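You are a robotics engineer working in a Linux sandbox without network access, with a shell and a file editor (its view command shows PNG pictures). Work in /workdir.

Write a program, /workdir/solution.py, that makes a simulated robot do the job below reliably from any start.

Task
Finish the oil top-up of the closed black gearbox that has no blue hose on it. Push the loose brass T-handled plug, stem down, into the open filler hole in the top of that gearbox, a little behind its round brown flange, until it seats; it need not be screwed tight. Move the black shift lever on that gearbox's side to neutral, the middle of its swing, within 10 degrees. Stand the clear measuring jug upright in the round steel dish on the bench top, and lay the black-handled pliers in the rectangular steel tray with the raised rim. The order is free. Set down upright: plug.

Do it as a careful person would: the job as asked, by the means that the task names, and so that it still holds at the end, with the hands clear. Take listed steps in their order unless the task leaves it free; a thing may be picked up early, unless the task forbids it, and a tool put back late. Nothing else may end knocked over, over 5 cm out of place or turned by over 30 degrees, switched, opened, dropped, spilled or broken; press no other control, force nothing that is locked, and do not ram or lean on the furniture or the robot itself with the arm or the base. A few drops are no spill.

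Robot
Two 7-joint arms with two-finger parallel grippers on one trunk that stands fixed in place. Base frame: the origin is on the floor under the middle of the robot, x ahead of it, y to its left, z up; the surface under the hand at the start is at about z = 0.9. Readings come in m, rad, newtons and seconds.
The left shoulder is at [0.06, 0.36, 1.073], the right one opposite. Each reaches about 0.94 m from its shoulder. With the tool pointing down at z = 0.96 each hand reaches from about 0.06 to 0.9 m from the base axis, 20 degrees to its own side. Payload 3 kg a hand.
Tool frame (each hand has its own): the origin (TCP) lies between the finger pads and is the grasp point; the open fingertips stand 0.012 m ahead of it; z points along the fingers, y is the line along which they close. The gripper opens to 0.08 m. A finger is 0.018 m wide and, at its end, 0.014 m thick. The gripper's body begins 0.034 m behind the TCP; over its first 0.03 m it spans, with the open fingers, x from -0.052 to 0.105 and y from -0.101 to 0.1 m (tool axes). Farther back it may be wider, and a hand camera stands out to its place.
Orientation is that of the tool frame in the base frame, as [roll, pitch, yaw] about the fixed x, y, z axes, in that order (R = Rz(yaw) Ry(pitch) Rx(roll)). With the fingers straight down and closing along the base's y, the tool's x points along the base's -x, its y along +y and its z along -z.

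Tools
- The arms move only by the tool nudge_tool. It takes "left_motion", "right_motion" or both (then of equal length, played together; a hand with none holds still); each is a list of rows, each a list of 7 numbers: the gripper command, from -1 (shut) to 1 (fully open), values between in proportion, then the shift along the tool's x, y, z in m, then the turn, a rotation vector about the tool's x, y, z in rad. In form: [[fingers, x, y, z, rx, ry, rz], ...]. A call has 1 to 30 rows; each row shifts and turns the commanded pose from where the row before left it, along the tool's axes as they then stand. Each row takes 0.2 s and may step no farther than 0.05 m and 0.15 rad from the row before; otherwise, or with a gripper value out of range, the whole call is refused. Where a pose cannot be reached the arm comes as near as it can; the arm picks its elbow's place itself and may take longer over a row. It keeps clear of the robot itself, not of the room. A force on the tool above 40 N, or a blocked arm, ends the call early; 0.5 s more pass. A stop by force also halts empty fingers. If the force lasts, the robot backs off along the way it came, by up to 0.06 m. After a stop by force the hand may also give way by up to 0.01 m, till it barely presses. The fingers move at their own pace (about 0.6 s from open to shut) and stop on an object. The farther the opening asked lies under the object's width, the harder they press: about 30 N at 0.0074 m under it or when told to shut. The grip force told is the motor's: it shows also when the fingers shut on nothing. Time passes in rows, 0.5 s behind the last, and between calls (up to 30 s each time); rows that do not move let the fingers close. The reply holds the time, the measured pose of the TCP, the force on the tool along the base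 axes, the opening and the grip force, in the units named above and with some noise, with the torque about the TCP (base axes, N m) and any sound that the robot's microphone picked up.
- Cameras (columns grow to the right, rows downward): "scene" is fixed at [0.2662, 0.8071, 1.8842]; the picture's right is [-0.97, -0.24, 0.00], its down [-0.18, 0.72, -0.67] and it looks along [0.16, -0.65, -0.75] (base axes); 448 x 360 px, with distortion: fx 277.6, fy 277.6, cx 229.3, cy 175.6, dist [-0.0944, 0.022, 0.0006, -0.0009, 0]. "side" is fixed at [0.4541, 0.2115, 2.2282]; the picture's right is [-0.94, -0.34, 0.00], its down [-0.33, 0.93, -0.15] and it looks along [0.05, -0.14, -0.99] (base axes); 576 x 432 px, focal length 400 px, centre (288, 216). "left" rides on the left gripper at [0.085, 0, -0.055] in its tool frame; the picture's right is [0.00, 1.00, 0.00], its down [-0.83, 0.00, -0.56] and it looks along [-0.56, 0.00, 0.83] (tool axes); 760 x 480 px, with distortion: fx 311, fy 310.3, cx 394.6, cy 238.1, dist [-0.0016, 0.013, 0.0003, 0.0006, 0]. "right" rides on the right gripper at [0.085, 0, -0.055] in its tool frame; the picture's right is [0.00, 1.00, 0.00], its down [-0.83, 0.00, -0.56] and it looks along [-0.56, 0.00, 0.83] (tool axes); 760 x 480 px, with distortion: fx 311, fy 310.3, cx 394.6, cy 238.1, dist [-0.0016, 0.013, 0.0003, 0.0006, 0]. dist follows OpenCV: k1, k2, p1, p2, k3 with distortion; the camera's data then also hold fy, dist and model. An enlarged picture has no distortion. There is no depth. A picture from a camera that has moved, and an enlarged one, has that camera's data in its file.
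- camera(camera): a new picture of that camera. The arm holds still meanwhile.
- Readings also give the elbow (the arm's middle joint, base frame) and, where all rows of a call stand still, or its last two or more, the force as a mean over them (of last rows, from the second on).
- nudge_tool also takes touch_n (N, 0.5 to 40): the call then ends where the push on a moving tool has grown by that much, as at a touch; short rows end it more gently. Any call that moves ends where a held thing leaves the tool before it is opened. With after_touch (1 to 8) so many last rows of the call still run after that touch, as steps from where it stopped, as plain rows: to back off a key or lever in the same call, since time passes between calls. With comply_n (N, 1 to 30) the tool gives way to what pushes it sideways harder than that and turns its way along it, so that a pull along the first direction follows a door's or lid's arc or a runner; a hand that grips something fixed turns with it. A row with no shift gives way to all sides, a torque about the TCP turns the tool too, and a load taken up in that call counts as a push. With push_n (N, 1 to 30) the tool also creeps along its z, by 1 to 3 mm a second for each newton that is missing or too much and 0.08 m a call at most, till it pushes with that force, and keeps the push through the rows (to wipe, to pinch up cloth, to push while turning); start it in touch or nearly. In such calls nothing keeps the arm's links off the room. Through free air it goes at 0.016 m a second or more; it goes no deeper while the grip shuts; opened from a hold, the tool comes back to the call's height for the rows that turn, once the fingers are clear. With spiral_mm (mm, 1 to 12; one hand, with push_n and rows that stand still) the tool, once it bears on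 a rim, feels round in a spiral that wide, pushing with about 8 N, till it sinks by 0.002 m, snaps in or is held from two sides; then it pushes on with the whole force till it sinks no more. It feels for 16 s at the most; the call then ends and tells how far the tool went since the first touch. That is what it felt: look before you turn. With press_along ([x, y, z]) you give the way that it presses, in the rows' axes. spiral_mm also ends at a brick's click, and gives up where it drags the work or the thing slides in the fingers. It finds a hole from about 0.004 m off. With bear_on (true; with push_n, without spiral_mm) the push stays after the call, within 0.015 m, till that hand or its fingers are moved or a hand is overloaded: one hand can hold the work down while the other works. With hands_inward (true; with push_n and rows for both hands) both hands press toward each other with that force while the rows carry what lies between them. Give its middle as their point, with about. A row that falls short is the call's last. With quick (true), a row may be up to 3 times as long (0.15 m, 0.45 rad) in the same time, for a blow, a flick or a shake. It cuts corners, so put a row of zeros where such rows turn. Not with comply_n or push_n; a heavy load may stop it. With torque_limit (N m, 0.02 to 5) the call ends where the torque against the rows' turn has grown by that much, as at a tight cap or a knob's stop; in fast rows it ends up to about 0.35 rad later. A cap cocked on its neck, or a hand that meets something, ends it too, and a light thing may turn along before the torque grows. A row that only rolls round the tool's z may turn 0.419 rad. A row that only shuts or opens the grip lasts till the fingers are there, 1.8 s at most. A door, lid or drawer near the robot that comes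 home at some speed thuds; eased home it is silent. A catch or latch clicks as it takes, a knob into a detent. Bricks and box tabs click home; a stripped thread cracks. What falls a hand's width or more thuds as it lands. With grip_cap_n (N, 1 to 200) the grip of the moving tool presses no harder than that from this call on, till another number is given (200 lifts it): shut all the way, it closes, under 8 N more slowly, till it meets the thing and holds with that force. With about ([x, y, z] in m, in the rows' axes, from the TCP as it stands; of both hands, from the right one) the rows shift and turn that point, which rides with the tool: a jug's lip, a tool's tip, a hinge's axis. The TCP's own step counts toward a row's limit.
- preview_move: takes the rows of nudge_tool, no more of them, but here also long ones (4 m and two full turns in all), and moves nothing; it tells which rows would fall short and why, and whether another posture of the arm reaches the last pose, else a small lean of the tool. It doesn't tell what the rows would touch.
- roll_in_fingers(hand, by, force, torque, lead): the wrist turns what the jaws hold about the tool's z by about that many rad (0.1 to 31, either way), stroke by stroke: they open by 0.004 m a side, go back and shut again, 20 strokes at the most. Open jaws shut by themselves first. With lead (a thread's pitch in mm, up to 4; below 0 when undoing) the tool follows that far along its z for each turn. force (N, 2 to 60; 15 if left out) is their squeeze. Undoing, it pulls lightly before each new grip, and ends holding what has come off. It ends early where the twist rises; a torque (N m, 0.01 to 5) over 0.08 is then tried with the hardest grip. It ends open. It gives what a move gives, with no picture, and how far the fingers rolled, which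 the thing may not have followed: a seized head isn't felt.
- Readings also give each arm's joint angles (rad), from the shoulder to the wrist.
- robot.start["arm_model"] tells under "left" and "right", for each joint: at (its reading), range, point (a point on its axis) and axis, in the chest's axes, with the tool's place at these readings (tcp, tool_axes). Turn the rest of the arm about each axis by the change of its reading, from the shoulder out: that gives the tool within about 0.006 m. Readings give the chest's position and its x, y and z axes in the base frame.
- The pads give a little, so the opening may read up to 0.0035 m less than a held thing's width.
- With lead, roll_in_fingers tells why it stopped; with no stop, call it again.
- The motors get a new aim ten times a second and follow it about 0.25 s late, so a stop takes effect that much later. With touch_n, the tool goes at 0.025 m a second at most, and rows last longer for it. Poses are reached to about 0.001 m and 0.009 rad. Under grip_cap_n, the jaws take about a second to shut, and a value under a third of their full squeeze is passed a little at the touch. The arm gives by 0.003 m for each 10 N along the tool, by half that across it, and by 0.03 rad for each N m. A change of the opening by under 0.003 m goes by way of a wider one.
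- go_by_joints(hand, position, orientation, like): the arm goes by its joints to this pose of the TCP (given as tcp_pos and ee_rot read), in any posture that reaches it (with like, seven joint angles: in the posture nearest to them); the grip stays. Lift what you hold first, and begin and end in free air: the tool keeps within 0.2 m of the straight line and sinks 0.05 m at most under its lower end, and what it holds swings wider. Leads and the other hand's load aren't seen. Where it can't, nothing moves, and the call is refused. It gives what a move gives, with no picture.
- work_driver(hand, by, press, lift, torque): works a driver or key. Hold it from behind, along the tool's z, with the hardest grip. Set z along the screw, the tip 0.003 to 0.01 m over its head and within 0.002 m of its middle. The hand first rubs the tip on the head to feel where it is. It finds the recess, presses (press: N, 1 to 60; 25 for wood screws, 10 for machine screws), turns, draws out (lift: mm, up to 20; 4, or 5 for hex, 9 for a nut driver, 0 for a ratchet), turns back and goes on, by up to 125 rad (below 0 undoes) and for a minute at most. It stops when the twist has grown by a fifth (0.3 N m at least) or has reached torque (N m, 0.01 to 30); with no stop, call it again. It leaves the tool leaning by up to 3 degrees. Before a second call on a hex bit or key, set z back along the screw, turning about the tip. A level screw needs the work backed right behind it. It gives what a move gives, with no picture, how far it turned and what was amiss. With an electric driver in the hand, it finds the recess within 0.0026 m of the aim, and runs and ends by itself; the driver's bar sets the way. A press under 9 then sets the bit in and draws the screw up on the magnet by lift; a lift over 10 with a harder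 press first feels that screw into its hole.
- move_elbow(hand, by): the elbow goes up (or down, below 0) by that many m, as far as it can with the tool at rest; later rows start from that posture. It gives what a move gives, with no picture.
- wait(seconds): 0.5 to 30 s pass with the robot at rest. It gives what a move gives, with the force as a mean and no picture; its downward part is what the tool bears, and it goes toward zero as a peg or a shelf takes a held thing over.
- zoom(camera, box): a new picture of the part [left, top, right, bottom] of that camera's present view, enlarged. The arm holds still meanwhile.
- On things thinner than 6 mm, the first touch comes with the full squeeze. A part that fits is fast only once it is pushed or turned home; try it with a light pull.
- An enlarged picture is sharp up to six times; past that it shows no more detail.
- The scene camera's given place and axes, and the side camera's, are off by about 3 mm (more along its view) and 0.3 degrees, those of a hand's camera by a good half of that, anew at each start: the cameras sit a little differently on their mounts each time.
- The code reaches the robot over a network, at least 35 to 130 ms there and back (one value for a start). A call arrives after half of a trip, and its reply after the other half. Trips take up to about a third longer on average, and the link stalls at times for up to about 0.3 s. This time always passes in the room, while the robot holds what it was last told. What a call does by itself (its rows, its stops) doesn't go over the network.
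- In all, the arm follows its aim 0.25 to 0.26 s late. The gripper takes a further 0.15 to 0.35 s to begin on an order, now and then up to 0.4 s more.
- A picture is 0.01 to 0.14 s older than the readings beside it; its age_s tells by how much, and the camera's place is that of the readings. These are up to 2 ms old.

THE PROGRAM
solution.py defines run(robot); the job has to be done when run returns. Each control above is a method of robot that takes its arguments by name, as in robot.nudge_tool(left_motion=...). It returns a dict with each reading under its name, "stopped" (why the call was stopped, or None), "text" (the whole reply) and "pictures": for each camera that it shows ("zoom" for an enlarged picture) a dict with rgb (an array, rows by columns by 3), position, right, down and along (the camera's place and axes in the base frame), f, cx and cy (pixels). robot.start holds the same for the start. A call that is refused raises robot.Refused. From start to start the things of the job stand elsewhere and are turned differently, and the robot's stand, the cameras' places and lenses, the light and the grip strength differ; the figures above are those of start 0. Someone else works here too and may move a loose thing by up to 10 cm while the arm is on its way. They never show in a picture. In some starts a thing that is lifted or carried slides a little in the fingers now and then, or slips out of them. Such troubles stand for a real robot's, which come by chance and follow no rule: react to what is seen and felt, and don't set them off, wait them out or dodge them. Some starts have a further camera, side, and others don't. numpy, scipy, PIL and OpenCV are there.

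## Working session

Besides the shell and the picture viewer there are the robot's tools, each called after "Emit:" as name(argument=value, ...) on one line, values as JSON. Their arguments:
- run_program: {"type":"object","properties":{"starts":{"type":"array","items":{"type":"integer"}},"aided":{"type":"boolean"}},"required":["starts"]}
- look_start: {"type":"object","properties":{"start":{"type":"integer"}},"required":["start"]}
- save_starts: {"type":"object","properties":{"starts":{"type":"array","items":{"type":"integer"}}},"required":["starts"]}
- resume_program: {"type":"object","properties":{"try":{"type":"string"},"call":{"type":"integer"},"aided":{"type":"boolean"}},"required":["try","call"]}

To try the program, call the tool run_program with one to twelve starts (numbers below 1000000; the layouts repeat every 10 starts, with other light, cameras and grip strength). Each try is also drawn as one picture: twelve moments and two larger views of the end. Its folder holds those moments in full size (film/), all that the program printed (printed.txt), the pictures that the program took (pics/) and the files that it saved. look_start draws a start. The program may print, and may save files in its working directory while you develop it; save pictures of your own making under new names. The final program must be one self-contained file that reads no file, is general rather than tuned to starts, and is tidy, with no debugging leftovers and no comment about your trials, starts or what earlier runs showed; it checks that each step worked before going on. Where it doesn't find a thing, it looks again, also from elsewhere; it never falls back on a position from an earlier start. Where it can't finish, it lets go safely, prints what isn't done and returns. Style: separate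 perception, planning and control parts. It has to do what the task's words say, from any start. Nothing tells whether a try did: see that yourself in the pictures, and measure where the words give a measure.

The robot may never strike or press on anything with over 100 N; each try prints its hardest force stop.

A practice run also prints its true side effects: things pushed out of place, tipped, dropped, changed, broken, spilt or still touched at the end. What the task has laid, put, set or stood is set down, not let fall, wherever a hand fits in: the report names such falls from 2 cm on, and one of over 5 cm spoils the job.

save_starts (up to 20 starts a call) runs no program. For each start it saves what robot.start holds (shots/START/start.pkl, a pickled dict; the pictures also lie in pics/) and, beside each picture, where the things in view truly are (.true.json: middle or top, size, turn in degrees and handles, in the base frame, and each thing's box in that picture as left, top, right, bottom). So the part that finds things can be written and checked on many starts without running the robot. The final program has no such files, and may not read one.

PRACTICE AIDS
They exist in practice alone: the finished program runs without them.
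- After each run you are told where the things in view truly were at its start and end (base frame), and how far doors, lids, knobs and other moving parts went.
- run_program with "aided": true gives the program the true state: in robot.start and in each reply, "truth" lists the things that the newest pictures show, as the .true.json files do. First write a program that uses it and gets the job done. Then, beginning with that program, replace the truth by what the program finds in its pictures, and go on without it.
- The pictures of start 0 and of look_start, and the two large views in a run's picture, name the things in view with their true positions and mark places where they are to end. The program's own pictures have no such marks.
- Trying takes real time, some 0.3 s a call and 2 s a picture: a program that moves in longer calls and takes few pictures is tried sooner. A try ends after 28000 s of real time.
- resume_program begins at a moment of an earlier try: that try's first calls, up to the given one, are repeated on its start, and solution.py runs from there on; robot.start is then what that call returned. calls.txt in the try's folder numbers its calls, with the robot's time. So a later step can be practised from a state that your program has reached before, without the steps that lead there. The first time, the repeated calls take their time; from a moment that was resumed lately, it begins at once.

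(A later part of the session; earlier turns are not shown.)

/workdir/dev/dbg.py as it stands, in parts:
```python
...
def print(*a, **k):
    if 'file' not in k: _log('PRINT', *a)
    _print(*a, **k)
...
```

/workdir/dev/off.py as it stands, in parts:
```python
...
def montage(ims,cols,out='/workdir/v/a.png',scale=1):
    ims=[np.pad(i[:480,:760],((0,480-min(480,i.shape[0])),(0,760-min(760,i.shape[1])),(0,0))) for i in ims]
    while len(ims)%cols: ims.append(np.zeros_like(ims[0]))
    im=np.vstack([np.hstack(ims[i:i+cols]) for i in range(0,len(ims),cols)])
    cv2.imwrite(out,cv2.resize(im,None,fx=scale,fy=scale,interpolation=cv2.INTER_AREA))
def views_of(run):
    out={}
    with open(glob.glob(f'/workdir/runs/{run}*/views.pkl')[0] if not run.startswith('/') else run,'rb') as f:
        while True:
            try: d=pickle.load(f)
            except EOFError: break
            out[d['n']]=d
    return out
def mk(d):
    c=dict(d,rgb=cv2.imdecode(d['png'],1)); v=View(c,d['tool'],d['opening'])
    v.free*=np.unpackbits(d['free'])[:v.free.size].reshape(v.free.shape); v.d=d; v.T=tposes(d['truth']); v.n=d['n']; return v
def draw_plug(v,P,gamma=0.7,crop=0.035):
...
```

```bash
cd /workdir && sed -n 1,270p src/p4.py
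```

```text
# ---------------------------------------------------------------- control

# Places of the left hand (mirrored for the right) and its lean, from which the bench is searched.
# The first is also where a hand waits.
LOOKOUTS = [((0.31, 0.27, 1.37), 0.1), ((0.47, 0.2, 1.37), 0.0), ((0.25, 0.14, 1.3), 0.15), ((0.42, 0.46, 1.33), 0.1)]
THINGS = ["gearbox", "dish", "tray", "jug", "pliers", "plug"]
BENCH_MIDDLE, BENCH_REACH = np.array([0.47, 0.0]), (0.36, 0.7)
LOW_STOP = {"plug": 0.035, "jug": 0.045, "pliers": 0.035}
# How far above its planned place a thing may touch down and still be inside its vessel.
REST_SLACK = {"jug": DISH_RIM - DISH_FLOOR - 0.006, "pliers": TRAY_RIM - 0.006}
ATTEMPTS = 6


class Setback(Exception):
    """Something did not go as planned; the step has to begin again."""


class Arm:
    """One arm with its gripper and camera."""

    def __init__(self, robot, hand):
        self.robot, self.hand = robot, hand
        self.read(robot.start)
        self.aim, self.asked_opening = self.pose, 0.08
        self.lens = robot.start["pictures"][hand]
        axes = np.column_stack([self.lens[axis] for axis in ("right", "down", "along")])
        self.mount = inverse(self.pose) @ make_pose(self.lens["position"], axes)

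    def call(self, control, **arguments):
        try:
            return getattr(self.robot, control)(**arguments)
        except self.robot.Refused as refusal:
            raise Setback(f"refused: {refusal}") from refusal

    def read(self, reply):
        axes = Rotation.from_euler("xyz", reply[self.hand + "_ee_rot"]).as_matrix()
        self.pose = make_pose(reply[self.hand + "_tcp_pos"], axes)
        self.opening = float(reply[self.hand + "_gripper_width"])

    def rows(self, poses):
        fingers = float(np.clip(self.asked_opening / 0.04 - 1, -1, 1))
        steps = (inverse(a) @ b for a, b in zip(poses, poses[1:]))
        return [[fingers, *step[:3, 3].tolist(), *Rotation.from_matrix(step[:3, :3]).as_rotvec().tolist()]
                for step in steps]

    def send(self, rows, **options):
        reply = self.call("nudge_tool", **{self.hand + "_motion": rows}, **options)
        self.read(reply)
        if reply["stopped"]:
            self.aim = self.pose
        return reply["stopped"]

    def move(self, goal, step=0.04, swing=0.12, **options):
        """Go straight to a pose. With touch_n, tell whether the hand touched something on the way."""
        rows = self.rows([self.aim] + between(self.hand, self.aim, goal, step, swing))
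        for first in range(0, len(rows), 30):
            stopped = self.send(rows[first:first + 30], **options)
            if stopped and "touch_n" in options:
                return True
            if stopped:
                raise Setback(stopped)
        distance, angle = gap(self.pose, goal)
        self.aim = goal if distance < 0.006 and angle < 0.04 else self.pose
        if distance > 0.03 or angle > 0.2:
            raise Setback(f"the {self.hand} arm fell short")
        return False

    def trim(self, goal, within=0.001):
        """Take out what is left between the measured pose and the goal."""
        for _ in range(4):
            distance, angle = gap(self.pose, goal)
            if distance < within and angle < 0.01:
                break
            self.aim = self.pose
            self.move(goal, 0.01)
        if gap(self.pose, goal)[0] > 0.004:
            raise Setback(f"the {self.hand} arm fell short")
        self.aim = goal

    def stay(self, rows=1, **options):
        return self.send(self.rows([self.aim] * (rows + 1)), **options)

    def press(self, **options):
        stopped = self.stay(5, **options)
        self.aim = self.pose
        return stopped

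    def set_fingers(self, opening, squeeze=200):
        self.asked_opening = opening
        self.stay(grip_cap_n=squeeze)

    def can_follow(self, goals):
        """Whether the arm can go through these poses, by the robot's own preview."""
        poses = [self.aim]
        for goal in goals:
            poses += between(self.hand, poses[-1], goal, 0.5, 1.0)
        reply = self.call("preview_move", **{self.hand + "_motion": self.rows(poses)})
        return "every row is in reach" in reply["text"]

    def pixel_of(self, place):
        """Where the camera has a place in its picture, and how far ahead of it that is."""
        x, y, depth = carry(inverse(self.pose @ self.mount), place)
        depth = max(depth, 0.03)
        return np.array([self.lens["cx"], self.lens["cy"]]) + self.lens["f"] * np.array([x, y]) / depth, depth

    def look(self, place=None, radius=None):
        """A new view: the whole picture, or enlarged to that radius round a place."""
        if place is not None:
            pixel, depth = self.pixel_of(place)
            size = np.array(self.lens["rgb"].shape[1::-1])
            half = size / size[1] * max(radius * self.lens["f"] / depth, size[1] / 12)
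            if half[1] < 0.45 * size[1]:
                pixel = np.clip(pixel, half, size - half)
                box = [int(side) for side in (*(pixel - half), *(pixel + half))]
                return View(self.call("zoom", camera=self.hand, box=box)["pictures"]["zoom"], self.pose, self.opening)
        return View(self.call("camera", camera=self.hand)["pictures"][self.hand], self.pose, self.opening)

    def look_at(self, name, pose, extra=0.015):
        return self.look(middle_of(name, pose), SHAPES[name].radius + extra)


# A thing in a hand: the arm, the thing's name, the plan, and the tool's pose when it closed.
Load = namedtuple("Load", "arm name plan origin")


class Job:
    """The steps of the job, and what is known of the things on the bench."""

    def __init__(self, robot):
        self.arms = {hand: Arm(robot, hand) for hand in SIDES}
        self.world = {}
        self.homes = {}
        self.false_places = {name: [] for name in SHAPES}
        self.failed_grips = []
        self.load = None
        self.held = None

    # ---- moving about

    def travel(self, arm, goal, touching=()):
        """Go round what is in the way, slowly when carrying something."""
        carrying = self.load is not None and self.load.arm is arm
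        world, balls = self.world, None
        if carrying:
            world, balls = without(world, self.load.name), carry_balls(self.held, LOAD_BALLS[self.load.name])
        way = route(world, arm.hand, arm.aim, goal, max(arm.opening, arm.asked_opening), touching, balls)
        if way is None:
            raise Setback(f"no free way for the {arm.hand} hand")
        for pose in way:
            if carrying:
                arm.move(pose, 0.022, 0.1)
                self.check_hold()
            else:
                arm.move(pose, 0.04, 0.13)

    def go_to_lookout(self, arm, number=0):
        place, lean = LOOKOUTS[number]
        goal = tool_down(np.multiply(place, [1, SIDES[arm.hand], 1]), 0, lean)
        if max(gap(arm.aim, goal)) > 0.02:
            self.travel(arm, goal)

    def work_with(self, hand):
        """The arm of this hand, once the other is out of its way."""
        for arm in self.arms.values():
            if arm.hand != hand:
                self.go_to_lookout(arm)
        return self.arms[hand]

    # ---- looking

    def look_out(self, number):
        """Both hands' views from one of the lookouts."""
        for arm in sorted(self.arms.values(), key=lambda arm: SIDES[arm.hand] * arm.pose[1, 3]):
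            self.go_to_lookout(arm, number)
            if arm.opening < 0.07:
                arm.set_fingers(0.08)
        return [arm.look() for arm in self.arms.values()]

    def search(self, names):
        """Look over the bench, from one lookout after another, till the named things are clearly seen."""
        views, fits = [], {name: [] for name in names if name not in self.world}
        for number in range(len(LOOKOUTS)):
            unsure = [name for name in fits if not any(is_sure(name, found) for found in fits[name])]
            if not unsure:
                return
            views = self.look_out(number) + views[:2]
            for name in unsure:
                guesses = sightings(name, views, self.world, BENCH_MIDDLE, BENCH_REACH)[:4]
                fits[name] += [self.look_closer(name, guess.pose, views[:2]) for guess in guesses
                               if guess.score > max(0.5 * SHAPES[name].least_score, 0.7 * guesses[0].score)]
                self.note(name, fits[name])

    def look_closer(self, name, guess, views, reach=0.015):
        """The fit near a likely place, enlarged by the camera that has it best in view.

        It counts for less each time that the place has proved false.
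        """
        def in_view(view):
            spots = middle_of(name, guess) + np.insert(arc(SHAPES[name].radius)[::6], 2, 0, axis=1)
            return sample(view.free, view.project(spots)[None]).mean() - 0.3 * np.linalg.norm(spots[0] - view.eye)

        arm, _ = max(zip(self.arms.values(), views), key=lambda pair: in_view(pair[1]))
        pose, score = find_near(name, arm.look_at(name, guess, reach + 0.005), self.world, guess, reach)
        return Fit(pose, score * 0.87 ** sum(way_gone(name, pose, false) < 0.03 for false in self.false_places[name]))

    def note(self, name, fits):
        """Note a thing's pose by the best of the fits. False if none is good enough."""
        good = [found for found in fits if found.score >= SHAPES[name].least_score]
        if good:
            self.world[name] = max(good, key=lambda found: found.score).pose
        return bool(good)

    def miss(self, name):
        """Forget a thing that is not where it was thought to be."""
        self.false_places[name].append(self.world.pop(name))
        raise Setback(f"no {name} where expected")

    def follow(self, name, view, reach=0.12):
        """Note a thing's pose anew from one view. Where the thing is expected, a poorer fit will do."""
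        found = find_near(name, view, self.world, self.world[name], reach)
        if way_gone(name, self.world[name], found.pose) < 0.012:
            found = found._replace(score=found.score / 0.7)
        if not self.note(name, [found]):
            self.miss(name)

    def need(self, *names):
        """Look for whatever is not known, and make sure that the named things are."""
        self.search(THINGS)
        for name in names:
            if name not in self.world:
                raise Setback(f"no {name} found")

    def is_still_there(self, name, view):
        now = fit_level(name, [view], self.world[name])
        return now.score > 0.7 * SHAPES[name].least_score and way_gone(name, self.world[name], now.pose) < 0.006

    def has_stayed(self, name):
        """False if a thing that was put in its vessel, or the vessel, is now clearly seen elsewhere."""
        views = self.look_out(0)
        for thing in (DESTINATIONS[name], name):
            found = self.look_closer(thing, self.world[thing], views, 0.11)
            if is_sure(thing, found) and way_gone(thing, self.world[thing], found.pose) > 0.02:
                self.world[thing] = found.pose
        return is_done(name, self.world)

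    # ---- taking

    def choose(self, name, planner):
        """The planner's best plan for a thing that the arm's joints allow, or None."""
        for plan in planner(self.world, name, self.failed_grips)[:8]:
            take, put = (pose @ plan.grip.tool for pose in (self.world[name], plan.goal))
            stops = [backed(take, HOVER[name]), take, backed(take, HOVER[name]), raised(put, HOVER[name]), put]
            arm = self.work_with(plan.hand)
            way = route(self.world, plan.hand, arm.aim, stops[0], plan.grip.opening)
            if way is not None and arm.can_follow(stops):
                return plan
        return None

    def come_down(self, arm, name, grip):
        """Lower the open fingers round a thing, looking at each stop. False if it has moved."""
        planned = self.world[name]
        arm.asked_opening = grip.opening
        self.travel(arm, high_stop(self.world, arm.hand, planned @ grip.tool, grip.opening, touchable(self.world, name)))
        views = [arm.look_at(name, planned, 0.1)]
        self.follow(name, views[0])
        if way_gone(name, planned, self.world[name]) > 0.02 or gap(planned, self.world[name])[1] > 0.3:
            return False
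        low = backed(self.world[name] @ grip.tool, LOW_STOP[name])
        arm.move(low, 0.02)
```

```bash
cd /workdir && sed -n 270,530p src/p4.py; cat dev/dbg.py; cat dev/drop.py; cat dev/w4.py; cat dev/off.py; cat dev/ed.py; cat dev/rep.sh
```

```text
        arm.move(low, 0.02)
        arm.trim(low, 0.0015)
        views.append(arm.look_at(name, self.world[name]))
        if not self.is_still_there(name, views[-1]):
            arm.move(backed(arm.aim, HOVER[name] - LOW_STOP[name]), 0.02)
            return False
        rise = 0.002 if "gearbox" in touchable(self.world, name) else 0
        self.world[name] = fit_level(name, views, self.world[name], 0.001 + rise / 2, rise).pose
        tool = self.world[name] @ grip.tool
        arm.move(tool, 0.005, touch_n=3)
        if not self.is_still_there(name, arm.look_at(name, self.world[name])):
            arm.move(backed(arm.aim, HOVER[name]), 0.012)
            return False
        if gap(arm.pose, tool)[0] > 0.006:
            self.failed_grips.append(tool)
            raise Setback(f"the hand met something on its way to the {name}")
        return True

    def close_on(self, arm, name, plan, squeeze):
        arm.set_fingers(0, squeeze)
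        if arm.opening > plan.grip.widest - 0.002:
            arm.stay(5)
        if not plan.grip.narrowest < arm.opening < plan.grip.widest:
            self.failed_grips.append(arm.aim)
            raise Setback(f"the fingers did not close on the {name}")
        self.load = Load(arm, name, plan, arm.pose)
        self.held = inverse(arm.pose) @ self.world[name]
        self.homes.setdefault(name, self.world[name])

    def take(self, name, planner, squeeze=200):
        """Close a hand on a thing, planning anew whenever it has moved. False if the planner finds no way."""
        for _ in range(8):
            plan = self.choose(name, planner)
            if plan is None:
                return False
            arm = self.work_with(plan.hand)
            if self.come_down(arm, name, plan.grip):
                self.close_on(arm, name, plan, squeeze)
                return True
        raise Setback(f"no steady sight of the {name}")

    def take_for_goal(self, name):
        """Take a thing by a grip that leads to its goal; if need be, first stand it up or bring it within reach."""
        for _ in range(ATTEMPTS):
            if self.take(name, plans_to_goal):
                return self.load.arm
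            if name == "plug" and self.take(name, plans_to_stand, squeeze=4):
                self.stand_plug_up()
            elif self.take(name, partial(plans_to_put_aside, home=self.homes.get(name, self.world[name]))):
                self.lift()
                self.set_down(self.load.plan.goal @ self.load.plan.grip.tool)
            else:
                break
        raise Setback(f"no way to take the {name}")

    def lift(self):
        arm = self.load.arm
        arm.move(backed(arm.aim, HOVER[self.load.name]), 0.012)
        self.check_hold()

    def check_hold(self):
        arm, name, plan, _ = self.load
        if arm.opening < plan.grip.narrowest:
            self.load = None
            raise Setback(f"the {name} slipped out of the fingers")

    # ---- putting down

    def goal_tool(self):
        """The tool's pose at which the held thing is at its goal."""
        arm, name, plan, _ = self.load
        grip = plan.grip._replace(tool=inverse(self.held))
        plans = goal_plans(self.world, name, arm.hand, grip, arm.aim, goals_for(name, self.world))
        for tool in (plan.goal @ grip.tool for plan in plans[:8]):
            if arm.can_follow([raised(tool, HOVER[name]), tool]):
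                return tool
        raise Setback(f"the {DESTINATIONS[name]} is out of reach with the {name} held this way")

    def set_down(self, tool):
        """Carry the held thing to about this pose of the tool, and lower it till it touches."""
        arm, name = self.load[:2]
        self.travel(arm, raised(tool, HOVER[name]), list(DESTINATIONS.values()))
        arm.move(raised(tool, -0.012), 0.005, touch_n=3)
        self.release()

    def release(self):
        """Open the fingers, draw them back and look where the thing has come to rest. Give that view."""
        arm, name, plan, _ = self.load
        tool, self.world[name], self.load = arm.aim, arm.pose @ self.held, None
        arm.set_fingers(plan.grip.opening)
        arm.move(backed(tool, LOW_STOP[name]), 0.012)
        arm.move(high_stop(self.world, arm.hand, tool, arm.opening, [name]))
        view = arm.look_at(name, self.world[name], 0.04)
        self.follow(name, view, 0.04)
        return view

    def leave_at_goal(self):
        name = self.load.name
        view = self.release()
        if name != "plug":
            self.follow(DESTINATIONS[name], view, 0.03)
        if not is_done(name, self.world):
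            raise Setback(f"the {name} did not stay at the goal")

    def let_go(self):
        """After a setback: put a held thing back where it was taken, or else straight down, and free the hands."""
        with suppress(Setback):
            if self.load:
                self.check_hold()
                self.failed_grips.append(self.load.origin)
                self.set_down(self.load.origin)
        if self.load:
            arm = self.load.arm
            with suppress(Setback):
                arm.move(raised(arm.aim, BENCH - arm.aim[2, 3]), 0.005, touch_n=3)
            with suppress(Setback):
                self.release()
        for arm in self.arms.values():
            if arm.aim[2, 3] < LOOKOUTS[0][0][2] - 0.1 or not arm.asked_opening:
                with suppress(Setback):
                    arm.set_fingers(max(arm.asked_opening, arm.opening + 0.015, 0.025))
                    arm.move(backed(arm.aim, 0.045), 0.005, touch_n=8)

    # ---- the steps

    def shift_lever(self):
        """Close the fingers on the lever from both sides, which swings it upright into neutral."""
        self.need("gearbox")
        arm = self.work_with("right")
        arm.asked_opening = 0.07
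        for _ in range(ATTEMPTS):
            gearbox = self.world["gearbox"]
            self.travel(arm, gearbox @ tool_down(LEVER_SHAFT + [0, -0.05, 0.1], math.pi / 2))
            lever, angle = lever_pose(arm.look(carry(gearbox, LEVER_SHAFT + UP * 0.015), 0.045), gearbox)
            if lever.score < SHAPES["lever"].least_score:
                self.miss("gearbox")
            if abs(angle) < math.radians(5):
                return
            shaft = make_pose(lever.pose[:3, 3], gearbox[:3, :3])
            tool = shaft @ tool_down([0, -0.002, 0.029], math.pi / 2)
            arm.move(raised(tool, 0.035), 0.02)
            arm.trim(raised(tool, 0.03))
            if not arm.move(tool, 0.005, touch_n=5):
                for opening in (0.04, 0.025, 0.0):
                    arm.set_fingers(opening, 15)
                arm.set_fingers(0.07)
            arm.move(raised(arm.aim, 0.05), 0.02)
        raise Setback("the shift lever does not go to neutral")

    def hover_over(self, vessel):
        """Carry the held thing to above its vessel, following that if it has moved. Give the tool's goal."""
        arm, name = self.load[:2]
        tool = self.goal_tool()
        for _ in range(ATTEMPTS):
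            self.travel(arm, raised(tool, HOVER[name]))
            self.follow(vessel, arm.look())
            planned, tool = tool, self.goal_tool()
            distance, angle = gap(planned, tool)
            if distance < 0.015 and angle < 0.1:
                arm.trim(raised(tool, HOVER[name]), 0.003)
                return tool
        raise Setback(f"no steady sight of the {vessel}")

    def move_into(self, name):
        """Stand the jug in the dish, or lay the pliers in the tray."""
        vessel = DESTINATIONS[name]
        self.need(vessel, name)
        arm = self.take_for_goal(name)
        self.lift()
        tool = self.hover_over(vessel)
        touched = arm.move(raised(tool, -0.01), 0.005, touch_n=3)
        self.check_hold()
        if not touched or arm.pose[2, 3] > tool[2, 3] + REST_SLACK[name]:
            raise Setback(f"the {name} did not come to rest in the {vessel}")
        self.leave_at_goal()

    def stand_plug_up(self):
        """Lift the plug, held lightly by the ends of its bar, so that it swings stem down, and stand it there."""
        arm = self.load.arm
        arm.move(raised(arm.aim, 0.036), 0.004)
        arm.stay(4, grip_cap_n=1)
        self.check_hold()
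        lying = arm.pose @ self.held
        hanging = hanging_pose(arm.look_at("plug", lying, 0.02), lying)
        arm.move(raised(arm.aim, -0.03), 0.003, touch_n=1.5)
        foot = -BAR_HEIGHT * hanging[:3, 2]
        arm.move(shifted(arm.aim, [foot[0], foot[1], -0.001]), 0.002)
        bar = carry(arm.pose @ self.held, UP * BAR_HEIGHT)
        self.held = inverse(arm.pose) @ standing(*bar[:2], yaw_of(lying))
        self.release()

    def find_filler(self, arm):
        """Measure the filler hole from two heights, by the camera that also sees the held plug."""
        views = []
        for height in (HOVER["plug"], 0.03):
            self.travel(arm, raised(self.goal_tool(), height), ["gearbox"] if views else [])
            views.append(arm.look_at("filler", self.world["gearbox"]))
            self.check_hold()
            if not self.note("gearbox", [filler_pose(views, self.world["gearbox"])]):
                self.miss("gearbox")

    def push_in(self, arm, seated):
        """Push the held plug down; if it rests on the ring, feel round for the hole. Tell whether it is in."""
        if not arm.move(raised(seated, -0.008), 0.002, touch_n=4):
            return False
        arm.press(push_n=12)
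        self.check_hold()
        is_in = arm.pose[2, 3] < seated[2, 3] + 0.0015
        if not is_in:
            is_in = "sank" in (arm.press(push_n=12, spiral_mm=4) or "")
            self.check_hold()
        return is_in

    def seat_plug(self):
        self.need("gearbox", "plug")
        arm = self.take_for_goal("plug")
        watch = HeldPlug(arm.look_at("plug", self.world["plug"], 0.005), arm.pose, self.world["plug"])
        self.lift()
        self.find_filler(arm)
        self.held = watch.pose_in_hand(arm.look_at("plug", arm.pose @ self.held, 0.005), arm.pose)
        tool = self.goal_tool()
        self.travel(arm, raised(tool, 0.025), ["gearbox"])
        if not arm.move(raised(tool, 0.012), 0.005, touch_n=4):
            arm.trim(raised(tool, 0.009), 0.0007)
        if not self.push_in(arm, tool):
            raise Setback("the plug did not go into the filler hole")
        self.leave_at_goal()

    def attempt(self, thing, step):
        """Carry out a step, beginning again after each setback. Tell whether it is done."""
        for _ in range(ATTEMPTS):
            try:
                step()
                return True
            except Setback as setback:
                print(f"{thing}: {setback}")
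                self.let_go()
                self.world.pop(thing, None)
        return False


def run(robot):
    job = Job(robot)
    steps = {
        "gearbox": (job.shift_lever, "the shift lever is not in neutral"),
        "jug": (partial(job.move_into, "jug"), "the jug does not stand in the dish"),
        "pliers": (partial(job.move_into, "pliers"), "the pliers do not lie in the tray"),
        "plug": (job.seat_plug, "the plug is not seated in the filler hole"),
    }
    done = {thing: job.attempt(thing, step) for thing, (step, _) in steps.items()}
    for thing in ("jug", "pliers"):
        with suppress(Setback):
            if done[thing] and not job.has_stayed(thing):
                done[thing] = job.attempt(thing, steps[thing][0])
    for arm in job.arms.values():
        with suppress(Setback):
            job.go_to_lookout(arm)
    for thing, (_, complaint) in steps.items():
        if not done[thing]:
            print("Not done:", complaint)

# ======== debug tail
import time as _time, pickle as _pickle, traceback as _tb
np.set_printoptions(precision=4, suppress=True, linewidth=200)
_T = {}; _S = {'t': 0, 'n': 0}; _V = []
def _log(*a):
    with open('log.txt', 'a') as f: print(f"[{_S['n']:3d} {_S['t']:5.1f}]", *a, file=f)
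def _tposes(d):
    o = {}
    if 'bolted shift lever' in d: p = d['bolted shift lever']['pivot']; o['gearbox'] = o['filler'] = standing(p[0] + .006, p[1] + .1005, 0)
    if 'centre' in d.get('bolted gearbox', {}): p = d['bolted gearbox']['centre']; o['gearbox'] = o['filler'] = standing(p[0] - .069, p[1] + .0165, 0)
    if 'measuring jug' in d: t = d['measuring jug']; a = np.radians(t['yaw']); o['jug'] = standing(t['centre'][0] - .0145 * np.cos(a), t['centre'][1] - .0145 * np.sin(a), a, t['foot_top_z'][0])
    if 'top' in d.get('parts dish', {}): o['dish'] = standing(*d['parts dish']['top'][:2], 0)
    if 'top' in d.get('drying tray', {}): t = d['drying tray']; o['tray'] = standing(*t['top'][:2], np.radians(t['yaw']))
    if 'circlip pliers' in d: t = d['circlip pliers']; o['pliers'] = standing(*t['centre'][:2], np.radians(t['yaw']), t['foot_top_z'][0] + .002) @ inverse(standing(.572, .369, -np.pi / 2)) @ standing(0.5585, 0.378, np.radians(83.6))
    if 'oil filler plug' in d: t = d['oil filler plug']; o['plug'] = standing(*t['centre'][:2], np.radians(t['yaw']), t['foot_top_z'][0])
    return o
def _ps(name, P):
    s = f"{name} ({P[0,3]:.4f},{P[1,3]:.4f},{P[2,3]:.4f}) y{np.degrees(yaw_of(P)):.0f} t{np.degrees(tilt_of(P)):.0f}"
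    T = _tposes(_T).get(name)
    if T is not None: s += f" err{np.round(1e3*(P[:3,3]-T[:3,3]),1)} {np.degrees(wrap(yaw_of(P)-yaw_of(T), np.pi if name in('tray','plug') else 2*np.pi)):.0f}"
    return s
class _Robot:
    def __init__(s, r):
        s._r = r; s.Refused = r.Refused; s.start = dict(r.start)
        if 'left_tcp_pos' not in s.start or 'left' not in s.start.get('pictures', {}) or 'right' not in s.start['pictures']:
            s.start = dict(r.wait(seconds=0.5)); s.start['pictures'] = {h: r.camera(camera=h)['pictures'][h] for h in SIDES}
        s._note(s.start)
    def _note(s, r):
        for x in r.get('truth') or []: _T.setdefault(x['name'], {}).update(x)
        _S['t'] = r.get('t', _S['t'])
    def __getattr__(s, k):
        f = getattr(s._r, k)
        def g(**a):
            r = f(**a); _S['n'] += 1; s._note(r)
            if k == 'nudge_tool':
                h = 'left' if 'left_motion' in a else 'right'; o = {x: y for x, y in a.items() if 'motion' not in x}
                hs = [l for l in r['text'].split('\n') if 'heard' in l or 'short' in l or 'felt' in l or 'spiral' in l]
                _log('   mv', h[0], len(a[h + '_motion']), o or '', np.array(r[h + '_tcp_pos']), 'w', r[h + '_gripper_width'], 'j7', r[h + '_joint angles'][6], ('STOP ' + (r['stopped'][:110] if 'as was asked' not in r['stopped'] else 'touch')) if r['stopped'] else '', str(hs)[:250] if hs else '')
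            if k == 'preview_move' and r['text'] != 'every row is in reach': _log('preview', r['text'][:400].replace('\n', ' | '))
            return r
        return g
def _wrapf(name, after):
    f = globals()[name]
    def g(*a, **k):
        t = _time.process_time(); r = f(*a, **k); after(r, _time.process_time() - t, *a, **k); return r
    globals()[name] = g
_look = Arm.look
def _lk(s, *a):
    v = _look(s, *a); v.n = _S['n']
    ok, j = cv2.imencode('.png', v.rgb)
    with open('views.pkl', 'ab') as f: _pickle.dump(dict(n=v.n, hand=s.hand, png=j, f=v.f, cx=v.middle[0], cy=v.middle[1], position=v.eye, right=v.axes[0], down=v.axes[1], along=v.axes[2], tool=s.pose, opening=s.opening, free=np.packbits(v.free > .5), truth=_pickle.loads(_pickle.dumps(_T)), world=dict(_S['job'].world), held=_S['job'].held), f)
    return v
Arm.look = _lk
_ji = Job.__init__
def _init(s, r): _S['job'] = s; _ji(s, r)
Job.__init__ = _init
_S['deep'] = 0
_sg = sightings
def sightings(name, views, *a):
    _S['deep'] += 1; t = _time.process_time(); r = _sg(name, views, *a); _S['deep'] -= 1
    _log('sight', len(views), [round(x.score, 2) for x in r[:5]], _ps(name, r[0].pose) if r else name, f'{_time.process_time()-t:.1f}s'); return r
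_wrapf('fit', lambda r, t, name, views, *a, **k: _S['deep'] or _log('  fit', [v.n for v in views], f'{r.score:.2f}', _ps(name, r.pose)))
_wrapf('lever_pose', lambda r, t, *a: _log('lever', f'{r[0].score:.2f}', round(np.degrees(r[1]), 1), 'true', _T.get('bolted shift lever', {}).get('now')))
_pih = HeldPlug.pose_in_hand
def _pih2(s, v, tool):
    r = _pih(s, v, tool); _log('held', 'same' if max(gap(r, s.first)) < 1e-6 else 'SLID', _ps('plug', tool @ r), np.round(1e3 * s.first[:3, 3], 1), 'seen', np.round(1e3 * s.first_seen[:3, 3], 1), '->', np.round(1e3 * r[:3, 3], 1), 'score0', matcher('plug', [v], tool @ s.first_seen)((tool @ s.first_seen)[None]).round(2), 'true tilt', _T.get('oil filler plug', {}).get('tilt')); return r
HeldPlug.pose_in_hand = _pih2
_wrapf('hanging_pose', lambda r, t, *a: _log('hanging', _ps('plug', r)))
for _n in ('plans_to_goal', 'plans_to_stand', 'plans_to_put_aside'): _wrapf(_n, lambda r, t, w, name, *a, _n=_n, **k: (a and a[0] is not _S['job'].failed_grips) or _log(_n, name, len(r), [(p.hand[0], round(float(p.cost), 2), int(np.degrees(heading(p.hand, w[name] @ p.grip.tool)[0]))) for p in r[:4]], f'{t:.1f}s'))
_print = print
def print(*a, **k):
    if 'file' not in k: _log('PRINT', *a)
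    _print(*a, **k)
_run = run
def run(robot):
    try: _run(_Robot(robot))
    except Exception: _log(_tb.format_exc()); _print(_tb.format_exc()[-600:])
_pi = Job.push_in
def _probe(s, arm, tool):
    r = _pi(s, arm, tool); _log('CAL', r, arm.hand, np.round(1e3 * (inverse(tool) @ arm.pose)[:3, 3], 1)); return r
Job.push_in = _probe

# dev: forced drops along the carry, to practise recovery
_D = dict(thing='plug', drops=3, far=(0.02, 0.55))
ATTEMPTS = 10
_rng = np.random.default_rng()
_mv = Arm.move
_TN = {'plug': 'oil filler plug', 'jug': 'measuring jug', 'pliers': 'circlip pliers'}
def _move(s, goal, *a, **k):
    j = _S['job']; L = j.load
    if L and L.arm is s and L.name == _D['thing'] and _D['drops'] and L.plan.grip.widest < 0.02:
        if _D.get('load') is not L: _D['load'] = L; _D['left'] = _rng.uniform(*_D['far'])
        d = gap(s.aim, goal)[0]
        if d > _D['left'] or 'touch_n' in k:
            if 'touch_n' not in k:
                P = between(s.hand, s.aim, goal, 0.005, 0.05); _mv(s, P[min(len(P) - 1, int(len(P) * _D['left'] / d))], *a)
            _D['drops'] -= 1; s.set_fingers(0.014); s.stay(3); s.set_fingers(0)
            _log('DROP at', s.pose[:3, 3]); _D['report'] = True
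            j.check_hold()
        _D['left'] -= d
    return _mv(s, goal, *a, **k)
Arm.move = _move
_nd = Job.need
def _need(s, *a):
    try: _nd(s, *a)
    finally:
        if _D.pop('report', 0):
            t = _T.get(_TN[_D['thing']], {}); P = s.world.get(_D['thing'])
            _log('LIES', t.get('centre'), t.get('tilt'), t.get('yaw'), 'seen', None if P is None else (middle_of(_D['thing'], P).round(3), round(np.degrees(tilt_of(P)))), 'hole', s.world['gearbox'][:2, 3].round(3))
Job.need = _need
def _run(robot):
    job = Job(robot); th = _D['thing']
    _print('done', job.attempt(th, job.seat_plug if th == 'plug' else partial(job.move_into, th)))
    if th != 'plug': _print('stayed', job.has_stayed(th))
    for arm in job.arms.values(): job.go_to_lookout(arm)
from off import *
V=views_of('017_start30'); ims=[]; ref=None
H=V[157]['held']
for n in (149,157,171,187):
    v=mk(V[n]); d=V[n]; P=d['tool']@H
    p=BrassPatch(v,middle_of('plug',P))
    if ref is None: ref=p
    print(n,d['truth']['oil filler plug'], np.minimum(ref.brass,p.brass).sum()/np.maximum(ref.brass,p.brass).sum())
    ims.append(draw_plug(v,P))
    w=mk(V[n]); b=v.brass; w.rgb=np.dstack([(b*255).astype(np.uint8)]*3); w.rgb[...,2]=np.maximum(w.rgb[...,2],(1-v.free)*120); ims.append(draw_plug(w,P))
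montage(ims,4,scale=0.5)
import sys,json,glob,pickle,time,cv2,numpy as np
np.set_printoptions(precision=4,suppress=True,linewidth=170)
def load_src(parts=('p0','p1','p2','p3','p4')):
    g={}
    exec(compile(''.join(open(f'/workdir/src/{p}.py').read() for p in parts),'sol','exec'),g); return g
G=load_src(); globals().update({k:v for k,v in G.items() if not k.startswith('__')})
def tool_of(c):
    r,d,a=[np.array(c[k]) for k in('right','down','along')]
    y=r; z=-0.563*d+0.8264*a; x=-0.8264*d-0.563*a
    return make_pose(np.array(c['position'])-0.085*x+0.055*z,np.column_stack([x,y,z]))
def vw(c,w=0.08): return View(c,tool_of(c),w)
def png(path,w=0.08):
    c=json.load(open(path[:-4]+'.json')); c['rgb']=cv2.imread(path)[...,::-1]; return vw(c,w)
def tdict(lists):
    d={}
    for t in lists:
        for x in t: d.setdefault(x['name'],{}).update(x)
    return d
def shot_truth(s):
    L=[]
    for f in glob.glob(f'/workdir/shots/{s}/pics/*.true.json'):
        t=json.load(open(f)); L.append(t if isinstance(t,list) else t.get('things',t))
    return tdict(L)
def tposes(d):
    o={}
    if 'bolted shift lever' in d: p=d['bolted shift lever']['pivot']; o['gearbox']=standing(p[0]+.006,p[1]+.1005,0)
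    if 'centre' in d.get('bolted gearbox', {}): p = d['bolted gearbox']['centre']; o['gearbox'] = standing(p[0] - .069, p[1] + .0165, 0)
    if 'measuring jug' in d: t=d['measuring jug']; a=np.radians(t['yaw']); o['jug']=standing(t['centre'][0]-.0145*np.cos(a),t['centre'][1]-.0145*np.sin(a),a,t['foot_top_z'][0])
    if 'parts dish' in d and 'top' in d['parts dish']: o['dish']=standing(*d['parts dish']['top'][:2],0)
    if 'drying tray' in d and 'top' in d['drying tray']: t=d['drying tray']; o['tray']=standing(*t['top'][:2],np.radians(t['yaw']))
    if 'circlip pliers' in d: t=d['circlip pliers']; o['pliers']=standing(*t['centre'][:2],np.radians(t['yaw']),t['foot_top_z'][0]+.002)@inverse(standing(.572,.369,-np.pi/2))@standing(0.5585,0.378,np.radians(83.6))
    if 'oil filler plug' in d: t=d['oil filler plug']; o['plug']=standing(*t['centre'][:2],np.radians(t['yaw']),t['foot_top_z'][0])
    return o
def draw(view,items,gamma=0.7):
    im=(255*(view.rgb[...,::-1]/255.)**gamma).astype(np.uint8).copy()
    im[view.free<0.5]=(im[view.free<0.5]*0.6+np.array([60,0,0])).astype(np.uint8)
    for edges,pose in items:
        for u,v in view.project(carry(pose,edges[:,:3])):
            if abs(u)<5000 and abs(v)<5000: cv2.circle(im,(int(u*16),int(v*16)),14,(0,255,0),-1,cv2.LINE_AA,4)
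    return im
def montage(ims,cols,out='/workdir/v/a.png',scale=1):
    ims=[np.pad(i[:480,:760],((0,480-min(480,i.shape[0])),(0,760-min(760,i.shape[1])),(0,0))) for i in ims]
    while len(ims)%cols: ims.append(np.zeros_like(ims[0]))
    im=np.vstack([np.hstack(ims[i:i+cols]) for i in range(0,len(ims),cols)])
    cv2.imwrite(out,cv2.resize(im,None,fx=scale,fy=scale,interpolation=cv2.INTER_AREA))
def views_of(run):
    out={}
    with open(glob.glob(f'/workdir/runs/{run}*/views.pkl')[0] if not run.startswith('/') else run,'rb') as f:
        while True:
            try: d=pickle.load(f)
            except EOFError: break
            out[d['n']]=d
    return out
def mk(d):
    c=dict(d,rgb=cv2.imdecode(d['png'],1)); v=View(c,d['tool'],d['opening'])
    v.free*=np.unpackbits(d['free'])[:v.free.size].reshape(v.free.shape); v.d=d; v.T=tposes(d['truth']); v.n=d['n']; return v
def draw_plug(v,P,gamma=0.7,crop=0.035):
    im=(255*(v.rgb[...,::-1]/255.)**gamma).astype(np.uint8).copy()
    m=carry(P,PLUG_MIDDLE); c=v.project(m); s=240/(crop*v.f/v.depth(m))
    A=np.array([[s,0,380-s*c[0]],[0,s,240-s*c[1]]]); im=cv2.warpAffine(im,A,(760,480),flags=cv2.INTER_CUBIC)
    for part in G['PLUG_PARTS']:
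        px=(v.project(carry(P,part))-c)*s+[380,240]
        cv2.polylines(im,[cv2.convexHull((px*16).astype(np.int32))],True,(0,255,0),1,cv2.LINE_AA,4)
    cv2.putText(im,str(getattr(v,'n','')),(140,20),0,0.7,(0,255,255),2)
    return im
def fit_views(run,name):
    L=[l for l in open(glob.glob(f'/workdir/runs/{run}*/log.txt')[0]) if ' fit [' in l and f' {name} ' in l]
    return sorted({int(l.split('fit [')[1].split(']')[0].split(',')[-1]) for l in L})
def sub(f,a,b):
    f='/workdir/'+f; s=open(f).read(); assert s.count(a)==1,(f,a,s.count(a)); open(f,'w').write(s.replace(a,b))
def span(f,a,b,new):
    f='/workdir/'+f; s=open(f).read(); i=s.index(a); j=s.index(b,i) if b else len(s); open(f,'w').write(s[:i]+new+s[j:])
#!/bin/bash
# short report of a batch
cd /workdir; for d in runs/$1_*; do echo "== $d $(tail -1 $d/log.txt | cut -c1-11)"; grep "DROP\|LIES\|PRINT\|plans_to_stand plug [1-9]\|plans_to_put\|SLID\|CAL\|hanging\|STOP stopped\|preview\|Traceback\|Error" $d/log.txt | cut -c1-${2:-150} | head -${3:-14}; done
```

```bash
cd /workdir && grep -n "held\|CAL\|fit .* plug" runs/018_start28/log.txt | cut -c1-200 | tail -30; grep -n "held\|CAL\|fit .* plug" runs/018_start34/log.txt | cut -c1-200 | tail -30; cd dev; cat > w5.py <<'E'
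from off import *
ims=[]
for run,ns in (('018_start28',None),('018_start34',None)):
    V=views_of(run)
    print(run,[n for n in V if 85<n<115])
E
python w5.py
```

```text
165:[ 95 122.2]   fit [95] 0.88 plug (0.3893,0.2003,0.8996) y-90 t0 err[-0.7  0.3 -0.4] 0
166:[ 95 122.2]   fit [93, 95] 0.89 plug (0.3892,0.2002,0.8996) y-90 t0 err[-0.8  0.2 -0.4] -0
168:[ 97 124.8]   fit [97] 0.80 plug (0.3890,0.2009,0.8996) y-89 t0 err[-1.   0.9 -0.4] 1
170:[ 99 126.3]   fit [99] 0.79 plug (0.3869,0.2002,0.8996) y-90 t0 err[-1.1  0.2 -0.4] -0
171:[ 99 126.3]   fit [99] 0.82 plug (0.3869,0.2065,0.9006) y-90 t0 err[-1.1  6.5  0.6] -0
178:[108 135.9]   fit [108] 0.90 plug (0.5617,0.0955,1.2154) y-88 t5 err[-1.3 -0.5 -0.6] 1
179:[108 135.9]   fit [108] 0.90 plug (0.5618,0.0936,1.2143) y-88 t0 err[-1.2 -2.4 -1.7] 1
180:[108 135.9] held SLID plug (0.5619,0.0873,1.2133) y-88 t0 err[-1.1 -8.7 -2.7] 1 [ 0.4 -1.3 29.8] seen [ 6.7 -1.3 28.8] -> [-8.4 -1.4 34.9] score0 [0.78] true tilt 0
189:[117 145.6] CAL True left [ 0.6 -0.5 -1.2]
194:[121 149.8]   fit [121] 0.93 plug (0.5654,0.1051,1.1902) y-87 t0 err[-0.6 -0.9 -3.8] 1
195:[121 149.8]   fit [121] 0.93 plug (0.5655,0.1051,1.1902) y-87 t0 err[-0.5 -0.9 -3.8] 1
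196:[121 149.8]   fit [121] 0.93 plug (0.5653,0.1061,1.1921) y-88 t1 err[-0.7  0.1 -1.9] 0
203:[127 156.9]   fit [127] 0.89 plug (0.5698,0.1073,1.1886) y92 t0 err[ 3.8  1.3 -5.4] -0
204:[127 156.9]   fit [127] 0.89 plug (0.5697,0.1071,1.1886) y92 t0 err[ 3.7  1.1 -5.4] -0
205:[127 156.9]   fit [127] 0.90 plug (0.5712,0.1088,1.1877) y92 t1 err[ 5.2  2.8 -6.3] 0
209:[130 162.4]   fit [130] 0.88 plug (0.5652,0.1044,1.1886) y92 t0 err[-0.8 -1.6 -5.4] -0
210:[130 162.4]   fit [130] 0.88 plug (0.5652,0.1043,1.1886) y92 t0 err[-0.8 -1.7 -5.4] 0
211:[130 162.4]   fit [130] 0.90 plug (0.5652,0.1079,1.1954) y91 t2 err[-0.8  1.9  1.4] -1
213:[132 164.4]   fit [132] 0.93 plug (0.5659,0.1026,1.1886) y92 t0 err[-0.1 -3.4 -5.4] -0
214:[132 164.4]   fit [130, 132] 0.91 plug (0.5655,0.1062,1.1933) y92 t0 err[-0.5  0.2 -0.7] -0
216:[134 166.8]   fit [134] 0.88 plug (0.5656,0.1062,1.1933) y92 t0 err[-0.4  0.2 -0.7] 0
218:[136 168.3]   fit [136] 0.91 plug (0.5646,0.1062,1.1933) y92 t0 err[-1.4  0.2 -0.7] -0
219:[136 168.3]   fit [136] 0.93 plug (0.5646,0.1041,1.1917) y92 t0 err[-1.4 -1.9 -2.3] -0
225:[144 172.8]   fit [144] 0.90 plug (0.5655,0.0965,1.2190) y91 t5 err[-1.5 -0.5 -1. ] -1
226:[144 172.8]   fit [144] 0.89 plug (0.5655,0.0956,1.2190) y92 t0 err[-1.5 -1.4 -1. ] -0
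227:[144 172.8] held same plug (0.5654,0.0966,1.2197) y92 t0 err[-1.6 -0.4 -0.3] -0 [ 0.1 -0.6 30.6] seen [-2.  -0.6 32.2] -> [ 0.1 -0.6 30.6] score0 [0.89] true tilt 0
233:[150 179.7] CAL True left [-0.7 -0.2  0.2]
238:[154 184.3]   fit [154] 0.93 plug (0.5652,0.0964,1.1888) y93 t0 err[-1.8  0.4 -0.2] 1
239:[154 184.3]   fit [154] 0.93 plug (0.5654,0.0962,1.1886) y92 t0 err[-1.6  0.2 -0.4] 0
240:[154 184.3]   fit [154] 0.93 plug (0.5649,0.0956,1.1871) y93 t1 err[-2.1 -0.4 -1.9] 1
169:[ 92 108.3]   fit [92] 0.79 plug (0.3896,0.1579,0.9011) y90 t0 err[-0.4  7.9  1.1] 0
176:[101 117.3]   fit [101] 0.90 plug (0.5674,0.0446,1.2175) y92 t2 err[-0.6 -2.4 -0.5] -0
177:[101 117.3]   fit [101] 0.90 plug (0.5675,0.0433,1.2164) y92 t0 err[-0.5 -3.7 -1.6] -0
178:[101 117.3] held SLID plug (0.5677,0.0345,1.2149) y92 t0 err[ -0.3 -12.5  -3.1] -0 [ 1.2 -0.8 30.6] seen [10.  -0.7 29.1] -> [-9.9 -0.5 33.4] score0 [0.7] true tilt 0
184:[107 123.8] CAL True left [-0.7 -0.2 -1.3]
189:[111 127.6]   fit [111] 0.93 plug (0.5663,0.0549,1.1903) y92 t0 err[ 0.3 -2.1 -3.7] 0
190:[111 127.6]   fit [111] 0.93 plug (0.5664,0.0547,1.1903) y93 t0 err[ 0.4 -2.3 -3.7] 1
191:[111 127.6]   fit [111] 0.93 plug (0.5660,0.0552,1.1901) y91 t2 err[-0.  -1.8 -3.9] -1
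198:[117 134.3]   fit [117] 0.90 plug (0.5749,0.0709,1.1886) y92 t0 err[ 8.9 13.9 -5.4] 0
199:[117 134.3]   fit [117] 0.90 plug (0.5751,0.0710,1.1886) y92 t0 err[ 9.1 14.  -5.4] 0
200:[117 134.3]   fit [117] 0.91 plug (0.5747,0.0711,1.1889) y94 t1 err[ 8.7 14.1 -5.1] 2
204:[120 138.8]   fit [120] 0.87 plug (0.5660,0.0534,1.1886) y95 t0 err[ 0.  -3.6 -5.4] 3
205:[120 138.8]   fit [120] 0.89 plug (0.5656,0.0534,1.1886) y93 t0 err[-0.4 -3.6 -5.4] 1
206:[120 138.8]   fit [120] 0.90 plug (0.5662,0.0547,1.1919) y94 t3 err[ 0.2 -2.3 -2.1] 2
210:[123 140.4]   fit [123] 0.89 plug (0.5660,0.0540,1.1886) y92 t0 err[-0.  -3.  -5.4] 0
211:[123 140.4]   fit [123] 0.89 plug (0.5660,0.0539,1.1886) y92 t0 err[-0.  -3.1 -5.4] -0
212:[123 140.4]   fit [123] 0.90 plug (0.5653,0.0556,1.1924) y91 t1 err[-0.7 -1.4 -1.6] -1
215:[126 143.2]   fit [126] 0.93 plug (0.5660,0.0521,1.1886) y92 t0 err[ 0.  -4.9 -5.4] 0
216:[126 143.2]   fit [123, 126] 0.92 plug (0.5659,0.0552,1.1923) y92 t0 err[-0.1 -1.8 -1.7] -0
218:[128 145.4]   fit [128] 0.88 plug (0.5658,0.0548,1.1923) y93 t0 err[-0.2 -2.2 -1.7] 1
220:[130 146.7]   fit [130] 0.90 plug (0.5657,0.0552,1.1923) y92 t0 err[-0.3 -1.8 -1.7] -0
221:[130 146.7]   fit [130] 0.91 plug (0.5658,0.0534,1.1909) y92 t0 err[-0.2 -3.6 -3.1] -0
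227:[138 150.7]   fit [138] 0.89 plug (0.5668,0.0461,1.2193) y92 t4 err[-0.2 -1.9 -0.7] -1
228:[138 150.7]   fit [138] 0.88 plug (0.5669,0.0447,1.2185) y92 t0 err[-0.1 -3.3 -1.5] -1
229:[138 150.7] held same plug (0.5670,0.0457,1.2190) y92 t0 err[ 0.  -2.3 -1. ] -1 [ 0.3 -0.5 30.1] seen [-1.5 -0.5 31.5] -> [ 0.3 -0.5 30.1] score0 [0.87] true tilt 0
238:[148 166.7]    mv l 5 {'push_n': 12, 'spiral_mm': 4} [0.5668 0.0439 1.2178] w 0.0075 j7 -0.974 STOP stopped in row 5 (left hand): it sank and bears again, or is held from two sides; the commanded 
239:[148 166.7] CAL True left [-1.7  0.   1.3]
244:[152 170.0]   fit [152] 0.94 plug (0.5662,0.0449,1.1877) y93 t0 err[-0.8 -1.1 -1.3] 1
245:[152 170.0]   fit [152] 0.94 plug (0.5662,0.0448,1.1877) y93 t0 err[-0.8 -1.2 -1.3] 1
246:[152 170.0]   fit [152] 0.94 plug (0.5662,0.0445,1.1870) y92 t1 err[-0.8 -1.5 -2. ] 0
018_start28 [88, 93, 95, 97, 99, 104, 107, 108]
018_start34 [86, 88, 90, 92, 97, 100, 101, 111]
```

```bash
cd /workdir/dev; cat > w5.py <<'E'
from off import *
ims=[]
for run,ns in (('018_start28',(99,108)),('018_start34',(92,101))):
    V=views_of(run)
    for n in ns:
        d=V[n]; v=mk(d); P=d['tool']@d['held']
        ims.append(draw_plug(v,P))
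        w=mk(d); b=v.brass; w.rgb=np.dstack([(b*255).astype(np.uint8)]*3); w.rgb[...,2]=np.maximum(w.rgb[...,2],(1-v.free)*120); ims.append(draw_plug(w,P))
montage(ims,4,scale=0.55)
E
python w5.py
```

```text
(no output)
```

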